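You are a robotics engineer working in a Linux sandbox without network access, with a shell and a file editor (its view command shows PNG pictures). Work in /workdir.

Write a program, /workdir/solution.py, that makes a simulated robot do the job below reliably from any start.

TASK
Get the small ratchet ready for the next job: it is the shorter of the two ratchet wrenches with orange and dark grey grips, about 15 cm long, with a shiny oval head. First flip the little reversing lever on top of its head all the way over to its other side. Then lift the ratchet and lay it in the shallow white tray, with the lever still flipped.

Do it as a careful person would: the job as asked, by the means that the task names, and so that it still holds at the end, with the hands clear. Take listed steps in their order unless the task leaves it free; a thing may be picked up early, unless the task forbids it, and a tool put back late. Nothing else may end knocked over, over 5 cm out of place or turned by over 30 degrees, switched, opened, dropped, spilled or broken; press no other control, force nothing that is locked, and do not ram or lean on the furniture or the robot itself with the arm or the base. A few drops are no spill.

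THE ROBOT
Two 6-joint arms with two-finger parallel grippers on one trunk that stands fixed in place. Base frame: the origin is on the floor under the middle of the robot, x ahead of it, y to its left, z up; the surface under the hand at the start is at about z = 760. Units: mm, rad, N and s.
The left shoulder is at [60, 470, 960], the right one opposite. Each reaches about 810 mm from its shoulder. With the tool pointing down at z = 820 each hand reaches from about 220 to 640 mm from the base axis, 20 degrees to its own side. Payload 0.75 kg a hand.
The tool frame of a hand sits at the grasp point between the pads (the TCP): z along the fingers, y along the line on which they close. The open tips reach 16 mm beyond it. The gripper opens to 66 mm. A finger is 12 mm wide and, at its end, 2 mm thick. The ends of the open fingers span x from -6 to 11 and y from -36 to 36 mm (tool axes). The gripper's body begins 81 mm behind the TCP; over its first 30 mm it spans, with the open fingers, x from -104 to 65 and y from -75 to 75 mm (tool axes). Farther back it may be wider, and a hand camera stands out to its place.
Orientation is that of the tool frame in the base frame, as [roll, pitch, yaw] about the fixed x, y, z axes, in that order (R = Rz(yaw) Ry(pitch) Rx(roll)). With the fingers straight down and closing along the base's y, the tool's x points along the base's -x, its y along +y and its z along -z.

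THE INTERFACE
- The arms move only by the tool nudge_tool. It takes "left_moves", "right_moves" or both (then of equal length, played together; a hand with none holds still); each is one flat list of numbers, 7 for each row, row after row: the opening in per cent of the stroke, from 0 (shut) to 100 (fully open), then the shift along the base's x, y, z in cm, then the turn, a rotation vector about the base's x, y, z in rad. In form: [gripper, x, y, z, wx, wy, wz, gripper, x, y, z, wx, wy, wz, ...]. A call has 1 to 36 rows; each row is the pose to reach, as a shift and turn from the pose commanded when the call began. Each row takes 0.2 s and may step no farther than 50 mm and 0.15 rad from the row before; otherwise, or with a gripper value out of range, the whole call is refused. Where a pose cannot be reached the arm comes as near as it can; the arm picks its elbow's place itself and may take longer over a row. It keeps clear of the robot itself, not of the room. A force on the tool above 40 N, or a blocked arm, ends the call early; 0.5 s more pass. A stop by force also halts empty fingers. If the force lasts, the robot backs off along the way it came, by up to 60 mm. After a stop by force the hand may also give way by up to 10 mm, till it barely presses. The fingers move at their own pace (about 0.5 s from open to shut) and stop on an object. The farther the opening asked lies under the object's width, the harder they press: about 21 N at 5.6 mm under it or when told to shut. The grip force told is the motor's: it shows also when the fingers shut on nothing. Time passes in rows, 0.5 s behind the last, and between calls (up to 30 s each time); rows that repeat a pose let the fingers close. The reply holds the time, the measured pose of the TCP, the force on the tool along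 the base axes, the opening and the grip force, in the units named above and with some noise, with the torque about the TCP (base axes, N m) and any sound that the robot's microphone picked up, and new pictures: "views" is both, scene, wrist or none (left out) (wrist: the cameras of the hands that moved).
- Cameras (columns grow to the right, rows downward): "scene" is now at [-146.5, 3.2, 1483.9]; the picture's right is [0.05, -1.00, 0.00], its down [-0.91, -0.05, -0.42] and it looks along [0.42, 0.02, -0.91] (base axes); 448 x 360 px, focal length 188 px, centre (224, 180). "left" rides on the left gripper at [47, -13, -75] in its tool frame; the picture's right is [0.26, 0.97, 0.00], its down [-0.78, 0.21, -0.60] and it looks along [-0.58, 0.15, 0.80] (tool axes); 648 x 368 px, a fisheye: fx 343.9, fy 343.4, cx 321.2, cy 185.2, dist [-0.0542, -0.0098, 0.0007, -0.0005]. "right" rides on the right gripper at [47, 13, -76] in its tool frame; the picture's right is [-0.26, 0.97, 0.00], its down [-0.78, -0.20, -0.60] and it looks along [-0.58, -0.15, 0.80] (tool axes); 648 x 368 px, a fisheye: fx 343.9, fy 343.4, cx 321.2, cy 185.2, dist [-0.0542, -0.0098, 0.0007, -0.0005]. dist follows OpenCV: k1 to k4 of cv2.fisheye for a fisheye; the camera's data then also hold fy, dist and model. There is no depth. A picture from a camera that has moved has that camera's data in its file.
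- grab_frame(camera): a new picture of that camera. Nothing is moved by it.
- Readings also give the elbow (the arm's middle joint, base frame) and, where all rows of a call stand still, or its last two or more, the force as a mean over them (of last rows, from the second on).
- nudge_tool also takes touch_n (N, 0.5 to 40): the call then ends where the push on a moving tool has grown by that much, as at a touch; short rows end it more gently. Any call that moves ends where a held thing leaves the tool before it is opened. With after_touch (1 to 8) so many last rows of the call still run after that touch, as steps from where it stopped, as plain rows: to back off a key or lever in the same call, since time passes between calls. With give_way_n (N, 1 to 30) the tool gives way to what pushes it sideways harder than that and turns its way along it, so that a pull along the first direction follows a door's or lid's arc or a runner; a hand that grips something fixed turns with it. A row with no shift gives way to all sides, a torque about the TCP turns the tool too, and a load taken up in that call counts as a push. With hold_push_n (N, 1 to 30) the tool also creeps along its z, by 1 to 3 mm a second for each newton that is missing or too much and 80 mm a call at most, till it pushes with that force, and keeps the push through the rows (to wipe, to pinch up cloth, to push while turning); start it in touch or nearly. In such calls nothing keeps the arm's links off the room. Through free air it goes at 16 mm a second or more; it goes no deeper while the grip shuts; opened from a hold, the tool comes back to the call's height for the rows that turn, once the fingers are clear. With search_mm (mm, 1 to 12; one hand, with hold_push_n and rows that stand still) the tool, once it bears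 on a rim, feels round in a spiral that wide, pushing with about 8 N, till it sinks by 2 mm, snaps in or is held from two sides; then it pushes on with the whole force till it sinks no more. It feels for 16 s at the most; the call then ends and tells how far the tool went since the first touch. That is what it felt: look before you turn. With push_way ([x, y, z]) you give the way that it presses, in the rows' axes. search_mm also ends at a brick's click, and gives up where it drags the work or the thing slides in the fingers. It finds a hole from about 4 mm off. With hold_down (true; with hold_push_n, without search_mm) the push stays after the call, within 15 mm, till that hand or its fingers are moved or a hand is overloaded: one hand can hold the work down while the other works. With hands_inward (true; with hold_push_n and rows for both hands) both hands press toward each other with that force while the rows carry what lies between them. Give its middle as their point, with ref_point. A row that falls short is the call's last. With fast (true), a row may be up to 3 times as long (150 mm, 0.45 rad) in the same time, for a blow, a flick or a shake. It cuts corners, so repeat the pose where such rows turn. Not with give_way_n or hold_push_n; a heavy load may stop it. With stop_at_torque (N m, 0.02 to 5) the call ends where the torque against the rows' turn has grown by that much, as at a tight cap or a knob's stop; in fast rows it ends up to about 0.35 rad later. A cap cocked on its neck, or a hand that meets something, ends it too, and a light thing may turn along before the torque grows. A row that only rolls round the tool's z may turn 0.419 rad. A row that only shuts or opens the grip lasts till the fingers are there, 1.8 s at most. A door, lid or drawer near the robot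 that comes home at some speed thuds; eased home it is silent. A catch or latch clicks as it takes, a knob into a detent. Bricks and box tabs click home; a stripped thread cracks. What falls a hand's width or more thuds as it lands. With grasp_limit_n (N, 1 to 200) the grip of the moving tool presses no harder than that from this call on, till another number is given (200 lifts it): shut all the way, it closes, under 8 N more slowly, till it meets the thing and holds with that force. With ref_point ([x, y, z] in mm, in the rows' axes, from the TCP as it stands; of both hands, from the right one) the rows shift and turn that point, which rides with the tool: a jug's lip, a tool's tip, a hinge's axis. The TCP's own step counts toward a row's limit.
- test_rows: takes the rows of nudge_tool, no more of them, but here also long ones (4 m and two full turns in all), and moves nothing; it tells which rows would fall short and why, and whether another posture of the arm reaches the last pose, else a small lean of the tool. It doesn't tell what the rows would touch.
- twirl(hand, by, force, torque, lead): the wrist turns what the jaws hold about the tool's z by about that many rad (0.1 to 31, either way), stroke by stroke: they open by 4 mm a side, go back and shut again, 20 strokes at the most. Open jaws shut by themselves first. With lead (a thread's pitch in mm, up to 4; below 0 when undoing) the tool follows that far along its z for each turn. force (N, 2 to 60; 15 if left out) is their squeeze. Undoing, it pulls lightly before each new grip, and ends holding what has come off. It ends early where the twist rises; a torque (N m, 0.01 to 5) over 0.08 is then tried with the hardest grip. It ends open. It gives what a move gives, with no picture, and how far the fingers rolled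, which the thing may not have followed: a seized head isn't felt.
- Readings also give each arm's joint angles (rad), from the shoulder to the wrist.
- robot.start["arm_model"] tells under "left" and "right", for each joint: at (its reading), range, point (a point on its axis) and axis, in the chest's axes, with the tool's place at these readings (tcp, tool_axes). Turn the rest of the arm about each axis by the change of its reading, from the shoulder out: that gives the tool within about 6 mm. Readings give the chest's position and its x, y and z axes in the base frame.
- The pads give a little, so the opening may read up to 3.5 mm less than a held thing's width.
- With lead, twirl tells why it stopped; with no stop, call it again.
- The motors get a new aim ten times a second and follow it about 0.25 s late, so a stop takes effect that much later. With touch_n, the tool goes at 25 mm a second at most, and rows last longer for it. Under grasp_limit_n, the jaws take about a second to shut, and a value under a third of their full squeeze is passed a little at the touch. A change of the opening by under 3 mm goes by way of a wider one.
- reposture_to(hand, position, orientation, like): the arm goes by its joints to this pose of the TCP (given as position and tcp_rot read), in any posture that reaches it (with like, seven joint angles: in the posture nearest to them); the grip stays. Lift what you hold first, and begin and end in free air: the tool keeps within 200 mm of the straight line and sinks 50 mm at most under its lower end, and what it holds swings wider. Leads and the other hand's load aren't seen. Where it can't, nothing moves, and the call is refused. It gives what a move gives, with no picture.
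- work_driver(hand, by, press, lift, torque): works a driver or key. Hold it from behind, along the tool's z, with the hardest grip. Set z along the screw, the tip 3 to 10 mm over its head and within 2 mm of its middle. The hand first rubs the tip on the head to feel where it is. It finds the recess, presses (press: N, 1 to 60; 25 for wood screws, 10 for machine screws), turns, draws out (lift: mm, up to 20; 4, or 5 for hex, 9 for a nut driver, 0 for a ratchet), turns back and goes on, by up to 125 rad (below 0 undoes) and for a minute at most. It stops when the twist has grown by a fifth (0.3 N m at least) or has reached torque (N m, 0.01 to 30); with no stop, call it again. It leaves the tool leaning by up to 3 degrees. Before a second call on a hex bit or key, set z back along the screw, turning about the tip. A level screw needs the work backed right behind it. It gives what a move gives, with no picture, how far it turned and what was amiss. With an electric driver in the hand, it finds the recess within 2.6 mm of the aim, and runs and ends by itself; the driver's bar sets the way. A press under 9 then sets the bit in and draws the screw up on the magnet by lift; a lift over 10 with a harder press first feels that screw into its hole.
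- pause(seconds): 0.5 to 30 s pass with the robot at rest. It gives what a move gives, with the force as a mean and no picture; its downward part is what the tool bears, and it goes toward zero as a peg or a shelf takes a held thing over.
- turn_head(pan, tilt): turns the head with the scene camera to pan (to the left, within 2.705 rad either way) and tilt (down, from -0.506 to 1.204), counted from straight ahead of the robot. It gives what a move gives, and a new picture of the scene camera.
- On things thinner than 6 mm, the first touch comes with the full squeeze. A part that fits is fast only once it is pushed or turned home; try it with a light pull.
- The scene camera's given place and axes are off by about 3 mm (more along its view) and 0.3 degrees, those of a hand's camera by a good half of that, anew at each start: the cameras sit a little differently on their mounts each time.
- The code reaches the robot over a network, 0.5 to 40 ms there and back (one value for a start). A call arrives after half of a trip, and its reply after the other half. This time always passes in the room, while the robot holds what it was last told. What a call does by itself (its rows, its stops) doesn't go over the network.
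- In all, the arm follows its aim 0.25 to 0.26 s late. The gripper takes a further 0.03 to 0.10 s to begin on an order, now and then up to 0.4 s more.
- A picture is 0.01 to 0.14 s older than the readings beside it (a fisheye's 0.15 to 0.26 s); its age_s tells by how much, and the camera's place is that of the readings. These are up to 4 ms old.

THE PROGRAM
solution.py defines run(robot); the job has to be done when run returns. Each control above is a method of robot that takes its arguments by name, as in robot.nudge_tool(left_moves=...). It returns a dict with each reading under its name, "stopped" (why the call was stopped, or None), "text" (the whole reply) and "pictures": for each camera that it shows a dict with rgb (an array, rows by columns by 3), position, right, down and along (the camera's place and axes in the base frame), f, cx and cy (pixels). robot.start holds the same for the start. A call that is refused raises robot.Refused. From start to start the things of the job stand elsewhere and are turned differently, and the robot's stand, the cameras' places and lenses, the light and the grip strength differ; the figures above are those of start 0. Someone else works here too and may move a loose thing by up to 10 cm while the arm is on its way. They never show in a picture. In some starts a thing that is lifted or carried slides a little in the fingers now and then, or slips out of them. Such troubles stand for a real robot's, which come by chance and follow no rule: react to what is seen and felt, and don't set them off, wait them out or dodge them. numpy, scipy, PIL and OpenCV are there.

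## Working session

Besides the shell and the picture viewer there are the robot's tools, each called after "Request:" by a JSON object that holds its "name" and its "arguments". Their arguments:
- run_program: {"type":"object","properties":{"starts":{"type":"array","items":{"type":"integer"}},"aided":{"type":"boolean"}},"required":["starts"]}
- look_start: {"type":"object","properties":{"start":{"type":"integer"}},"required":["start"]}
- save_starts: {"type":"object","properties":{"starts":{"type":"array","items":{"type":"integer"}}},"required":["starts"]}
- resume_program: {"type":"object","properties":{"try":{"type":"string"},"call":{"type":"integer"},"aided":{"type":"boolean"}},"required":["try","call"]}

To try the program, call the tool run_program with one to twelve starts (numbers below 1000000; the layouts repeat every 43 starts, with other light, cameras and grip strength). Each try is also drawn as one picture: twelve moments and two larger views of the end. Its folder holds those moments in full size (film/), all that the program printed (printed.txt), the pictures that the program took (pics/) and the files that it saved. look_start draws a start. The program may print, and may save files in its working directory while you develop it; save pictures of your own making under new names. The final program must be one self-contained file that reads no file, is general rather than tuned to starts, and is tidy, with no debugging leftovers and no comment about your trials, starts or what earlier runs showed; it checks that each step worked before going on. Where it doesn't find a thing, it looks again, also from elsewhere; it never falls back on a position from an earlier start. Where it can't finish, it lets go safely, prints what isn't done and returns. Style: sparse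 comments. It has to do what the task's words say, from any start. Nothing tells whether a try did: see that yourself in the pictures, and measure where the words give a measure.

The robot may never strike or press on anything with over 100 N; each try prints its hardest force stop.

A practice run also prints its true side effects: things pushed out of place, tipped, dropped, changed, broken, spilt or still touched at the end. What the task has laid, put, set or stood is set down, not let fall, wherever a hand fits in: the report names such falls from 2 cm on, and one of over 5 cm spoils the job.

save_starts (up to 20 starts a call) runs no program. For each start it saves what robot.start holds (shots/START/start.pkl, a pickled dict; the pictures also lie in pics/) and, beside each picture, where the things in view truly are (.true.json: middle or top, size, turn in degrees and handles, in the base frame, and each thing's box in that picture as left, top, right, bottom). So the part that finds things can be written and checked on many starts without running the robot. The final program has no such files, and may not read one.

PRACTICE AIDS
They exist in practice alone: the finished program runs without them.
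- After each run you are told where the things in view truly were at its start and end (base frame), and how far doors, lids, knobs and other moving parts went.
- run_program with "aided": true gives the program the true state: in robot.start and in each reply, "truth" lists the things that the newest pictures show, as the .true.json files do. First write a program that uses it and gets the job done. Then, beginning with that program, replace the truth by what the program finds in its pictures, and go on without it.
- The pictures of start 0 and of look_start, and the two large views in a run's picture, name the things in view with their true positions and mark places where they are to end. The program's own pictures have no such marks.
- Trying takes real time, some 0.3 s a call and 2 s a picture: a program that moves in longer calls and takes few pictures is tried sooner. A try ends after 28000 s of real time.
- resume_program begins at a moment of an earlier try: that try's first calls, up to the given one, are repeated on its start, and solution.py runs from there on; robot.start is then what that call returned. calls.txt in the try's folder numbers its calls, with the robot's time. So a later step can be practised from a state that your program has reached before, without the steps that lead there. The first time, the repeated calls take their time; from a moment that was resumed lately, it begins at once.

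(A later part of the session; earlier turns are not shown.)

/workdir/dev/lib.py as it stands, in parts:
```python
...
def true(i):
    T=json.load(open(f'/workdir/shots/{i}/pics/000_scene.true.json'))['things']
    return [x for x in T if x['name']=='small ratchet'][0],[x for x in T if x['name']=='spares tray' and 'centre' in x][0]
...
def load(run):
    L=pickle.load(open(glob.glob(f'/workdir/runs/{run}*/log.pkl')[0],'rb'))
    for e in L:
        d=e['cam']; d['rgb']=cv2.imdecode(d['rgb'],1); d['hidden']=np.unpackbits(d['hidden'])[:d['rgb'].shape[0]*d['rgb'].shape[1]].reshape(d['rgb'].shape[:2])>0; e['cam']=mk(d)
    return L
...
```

View /workdir/tmp/m.png

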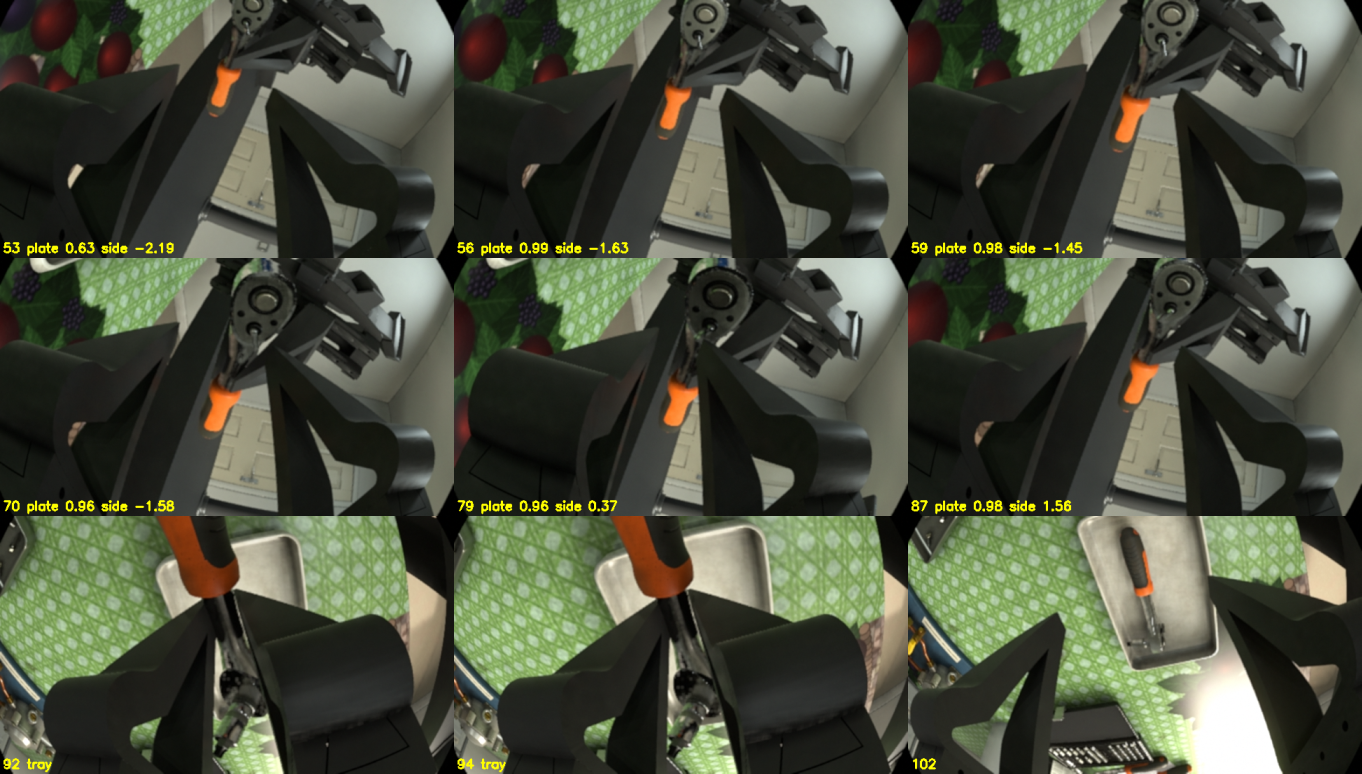

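```bash
cd /workdir/dev; cp job.py job_old.py; cp arm.py arm_old.py
python3 - <<'E'
import json
for i in range(43):
    T=json.load(open(f'/workdir/shots/{i}/pics/000_scene.true.json'))['things']
    o=[(x['centre'][0],x['centre'][1],x['name'],x.get('size')) for x in T if 'centre' in x and x['name'] not in('small ratchet','spares tray','star bit socket','small ratchet reverse lever') and abs(x['centre'][1])<260]
    o.sort(key=lambda a:a[0]); r=[x for x in T if x['name']=='small ratchet'][0]; t=[x for x in T if x['name']=='spares tray' and 'centre' in x][0]
    print(i,r['centre'][:2],round(r['yaw']),t['centre'][:2],round(t['yaw']),o[:1])
E
python3 -c "
import json;print(json.dumps(json.load(open('/workdir/shots/1/pics/000_scene.true.json')))[:2500])"
```

```text
0 [260.0, 73.0] -114 [323.0, -128.0] -125 [(288.0, 125.0, 'small ratchet drive', None)]
1 [395.0, 74.0] -179 [441.0, -108.0] 76 [(454.0, 71.0, 'small ratchet drive', None)]
2 [293.0, 14.0] -160 [404.0, -169.0] -81 [(350.0, 31.0, 'small ratchet drive', None)]
3 [286.0, 164.0] -155 [444.0, -61.0] 176 [(342.0, 185.0, 'small ratchet drive', None)]
4 [490.0, 62.0] -27 [428.0, -201.0] 155 [(439.0, 93.0, 'small ratchet drive', None)]
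5 [440.0, 123.0] 58 [400.0, -150.0] 49 [(618.0, 179.0, 'long spline bit', [75.0, 12.0, 10.0])]
6 [277.0, 83.0] -170 [438.0, -192.0] 46 [(336.0, 89.0, 'small ratchet drive', None)]
7 [315.0, 61.0] 93 [318.0, -170.0] -41 [(314.0, 1.0, 'small ratchet drive', None)]
8 [266.0, -28.0] -101 [386.0, -213.0] -72 [(281.0, 29.0, 'small ratchet drive', None)]
9 [307.0, 120.0] -177 [450.0, -175.0] -73 [(366.0, 118.0, 'small ratchet drive', None)]
10 [474.0, 171.0] 166 [402.0, -179.0] -102 [(618.0, 179.0, 'long spline bit', [75.0, 12.0, 10.0])]
11 [451.0, 146.0] 174 [311.0, -17.0] -109 [(568.0, 228.0, 'long spline bit', [75.0, 12.0, 10.0])]
12 [346.0, 12.0] -91 [337.0, -182.0] 39 [(352.0, 71.0, 'small ratchet drive', None)]
13 [254.0, 95.0] 96 [338.0, -159.0] -176 [(255.0, 36.0, 'small ratchet drive', None)]
14 [393.0, 33.0] 147 [444.0, -135.0] -88 [(568.0, 128.0, 'long spline bit', [75.0, 12.0, 10.0])]
15 [408.0, 120.0] 24 [412.0, -55.0] -139 [(352.0, 100.0, 'small ratchet drive', None)]
16 [346.0, 118.0] 68 [455.0, -133.0] 108 [(320.0, 65.0, 'small ratchet drive', None)]
17 [384.0, 146.0] 60 [467.0, -101.0] -2 [(351.0, 97.0, 'small ratchet drive', None)]
18 [345.0, 89.0] -12 [502.0, -213.0] -148 [(288.0, 105.0, 'small ratchet drive', None)]
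19 [367.0, 158.0] -92 [479.0, -171.0] 152 [(373.0, 217.0, 'small ratchet drive', None)]
20 [319.0, 147.0] -98 [391.0, -142.0] 52 [(332.0, 205.0, 'small ratchet drive', None)]
21 [382.0, 86.0] 30 [535.0, -190.0] -17 [(328.0, 60.0, 'small ratchet drive', None)]
22 [491.0, 37.0] -147 [304.0, -115.0] 86 [(618.0, 178.0, 'long spline bit', [75.0, 12.0, 10.0])]
23 [347.0, -2.0] 166 [302.0, -174.0] 88 [(404.0, -20.0, 'small ratchet drive', None)]
24 [477.0, 58.0] -74 [442.0, -135.0] -45 [(465.0, 116.0, 'small ratchet drive', None)]
25 [424.0, 179.0] -19 [304.0, -175.0] 107 [(369.0, 202.0, 'small ratchet drive', None)]
26 [385.0, 64.0] 26 [352.0, -101.0] 179 [(330.0, 42.0, 'small ratchet drive', None)]
27 [435.0, 175.0] 76 [478.0, -125.0] -28 [(417.0, 118.0, 'small ratchet drive', None)]
28 [428.0, 120.0] 112 [408.0, -118.0] -33 [(618.0, 79.0, 'long spline bit', [75.0, 12.0, 10.0])]
29 [485.0, 25.0] -172 [470.0, -187.0] -161 [(618.0, 78.0, 'long spline bit', [75.0, 12.0, 10.0])]
30 [300.0, 174.0] 158 [371.0, -163.0] -172 [(353.0, 147.0, 'small ratchet drive', None)]
31 [433.0, 144.0] -7 [396.0, -190.0] -136 []
32 [352.0, 83.0] 150 [311.0, -163.0] -151 [(568.0, 28.0, 'long spline bit', [75.0, 12.0, 10.0])]
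33 [399.0, -10.0] 29 [471.0, -187.0] -149 [(345.0, -35.0, 'small ratchet drive', None)]
34 [437.0, 81.0] -97 [344.0, -193.0] 30 [(618.0, 129.0, 'long spline bit', [75.0, 12.0, 10.0])]
35 [333.0, 104.0] 170 [355.0, -21.0] 10 [(390.0, 90.0, 'small ratchet drive', None)]
36 [497.0, 125.0] -77 [440.0, -157.0] 166 [(618.0, 178.0, 'long spline bit', [75.0, 12.0, 10.0])]
37 [449.0, 100.0] 89 [337.0, -158.0] 157 [(618.0, 78.0, 'long spline bit', [75.0, 12.0, 10.0])]
38 [433.0, 95.0] 146 [424.0, -148.0] 174 [(568.0, 78.0, 'long spline bit', [75.0, 12.0, 10.0])]
39 [385.0, 152.0] -9 [461.0, -185.0] 173 [(328.0, 166.0, 'small ratchet drive', None)]
40 [338.0, 129.0] 113 [363.0, -159.0] -137 [(618.0, 79.0, 'long spline bit', [75.0, 12.0, 10.0])]
41 [384.0, 107.0] -163 [457.0, -80.0] 120 [(668.0, 129.0, 'long spline bit', [75.0, 12.0, 10.0])]
42 [308.0, 40.0] -151 [336.0, -104.0] 22 [(362.0, 65.0, 'small ratchet drive', None)]
{"time_s": 0.0, "things": [{"name": "small ratchet", "centre": [395.0, 74.0, 771.0], "size": [144.0, 25.0, 21.0], "yaw": -179.0, "tilt": 28, "foot_top_z": [756.0, 786.0], "box": [206, 141, 212, 168]}, {"name": "spares tray", "top": [441.0, -108.0, 763.0], "size": [174.0, 94.0], "yaw": 76.0}, {"name": "star bit socket", "centre": [454.0, 65.0, 791.0], "size": [12.0, 12.0, 28.0], "yaw": -179.0, "tilt": 28, "foot_top_z": [776.0, 806.0]}, {"name": "small ratchet drive", "centre": [454.0, 71.0, 779.0], "moves": "turns", "axis": [0.01, -0.46, 0.89], "pivot": [454.0, 73.0, 776.0], "now": 0.0, "shut_open": [0.0, 360.0]}, {"name": "spares tray", "centre": [441.0, -108.0, 771.0], "size": [190.0, 110.0, 22.0], "yaw": 76.0, "tilt": 0, "foot_top_z": [760.0, 782.0], "box": [226, 133, 270, 160]}, {"name": "long spline bit", "centre": [618.0, 179.0, 774.0], "size": [75.0, 12.0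, 10.0], "yaw": -102.0, "tilt": 0, "foot_top_z": [769.0, 779.0], "box": [183, 116, 197, 120]}, {"name": "long spline bit", "centre": [633.0, 175.0, 774.0], "size": [75.0, 12.0, 10.0], "yaw": -102.0, "tilt": 0, "foot_top_z": [769.0, 779.0], "box": [184, 114, 198, 118]}, {"name": "spinner handle", "centre": [635.0, 356.0, 772.0], "size": [29.0, 29.0, 153.0], "yaw": 100.0, "tilt": 94, "foot_top_z": [750.0, 793.0], "box": [152, 107, 159, 128]}, {"name": "long hex bit", "centre": [648.0, 173.0, 774.0], "size": [75.0, 12.0, 10.0], "yaw": -102.0, "tilt": 0, "foot_top_z": [769.0, 779.0], "box": [184, 112, 199, 116]}, {"name": "long hex bit", "centre": [664.0, 169.0, 774.0], "size": [75.0, 12.0, 10.0], "yaw": -102.0, "tilt": 0, "foot_top_z": [769.0, 779.0], "box": [185, 110, 200, 114]}, {"name": "big ratchet", "centre": [713.0, 256.0, 778.0], "size": [250.0, 39.0, 33.0], "yaw": 177.0, "tilt": 101, "foot_top_z": [753.0, 804.0], "box": [170, 107, 176, 124]}, {"name": "long star bit", "centre": [701.0, 161.0, 774.0], "size": [75.0, 12.0, 10.0], "yaw": -102.0, "tilt": 0, "foot_top_z": [769.0, 779.0], "box": [188, 105, 202, 109]}, {"name": "bit case", "centre": [706.0, 166.0, 770.0], "size": [116.0, 218.0, 21.0], "yaw": -102.0, "tilt": 0, "foot_top_z": [760.0, 781.0], "box": [178, 91, 209, 124]}, {"name": "long star bit", "centre": [718.0, 158.0, 774.0], "size": [75.0, 12.0, 10.0], "yaw": -102.0, "tilt": 0, "foot_top_z": [769.0, 779.0], "box": [188, 103, 202, 107]}, {"name": "worn sealing ring", "centre": [642.0, 422.0, 769.0], "size": [77.0, 77.0, 4.0], "yaw": -90.0, "tilt": 0, "foot_top_z": [767.0, 770.0]}, {"na
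```

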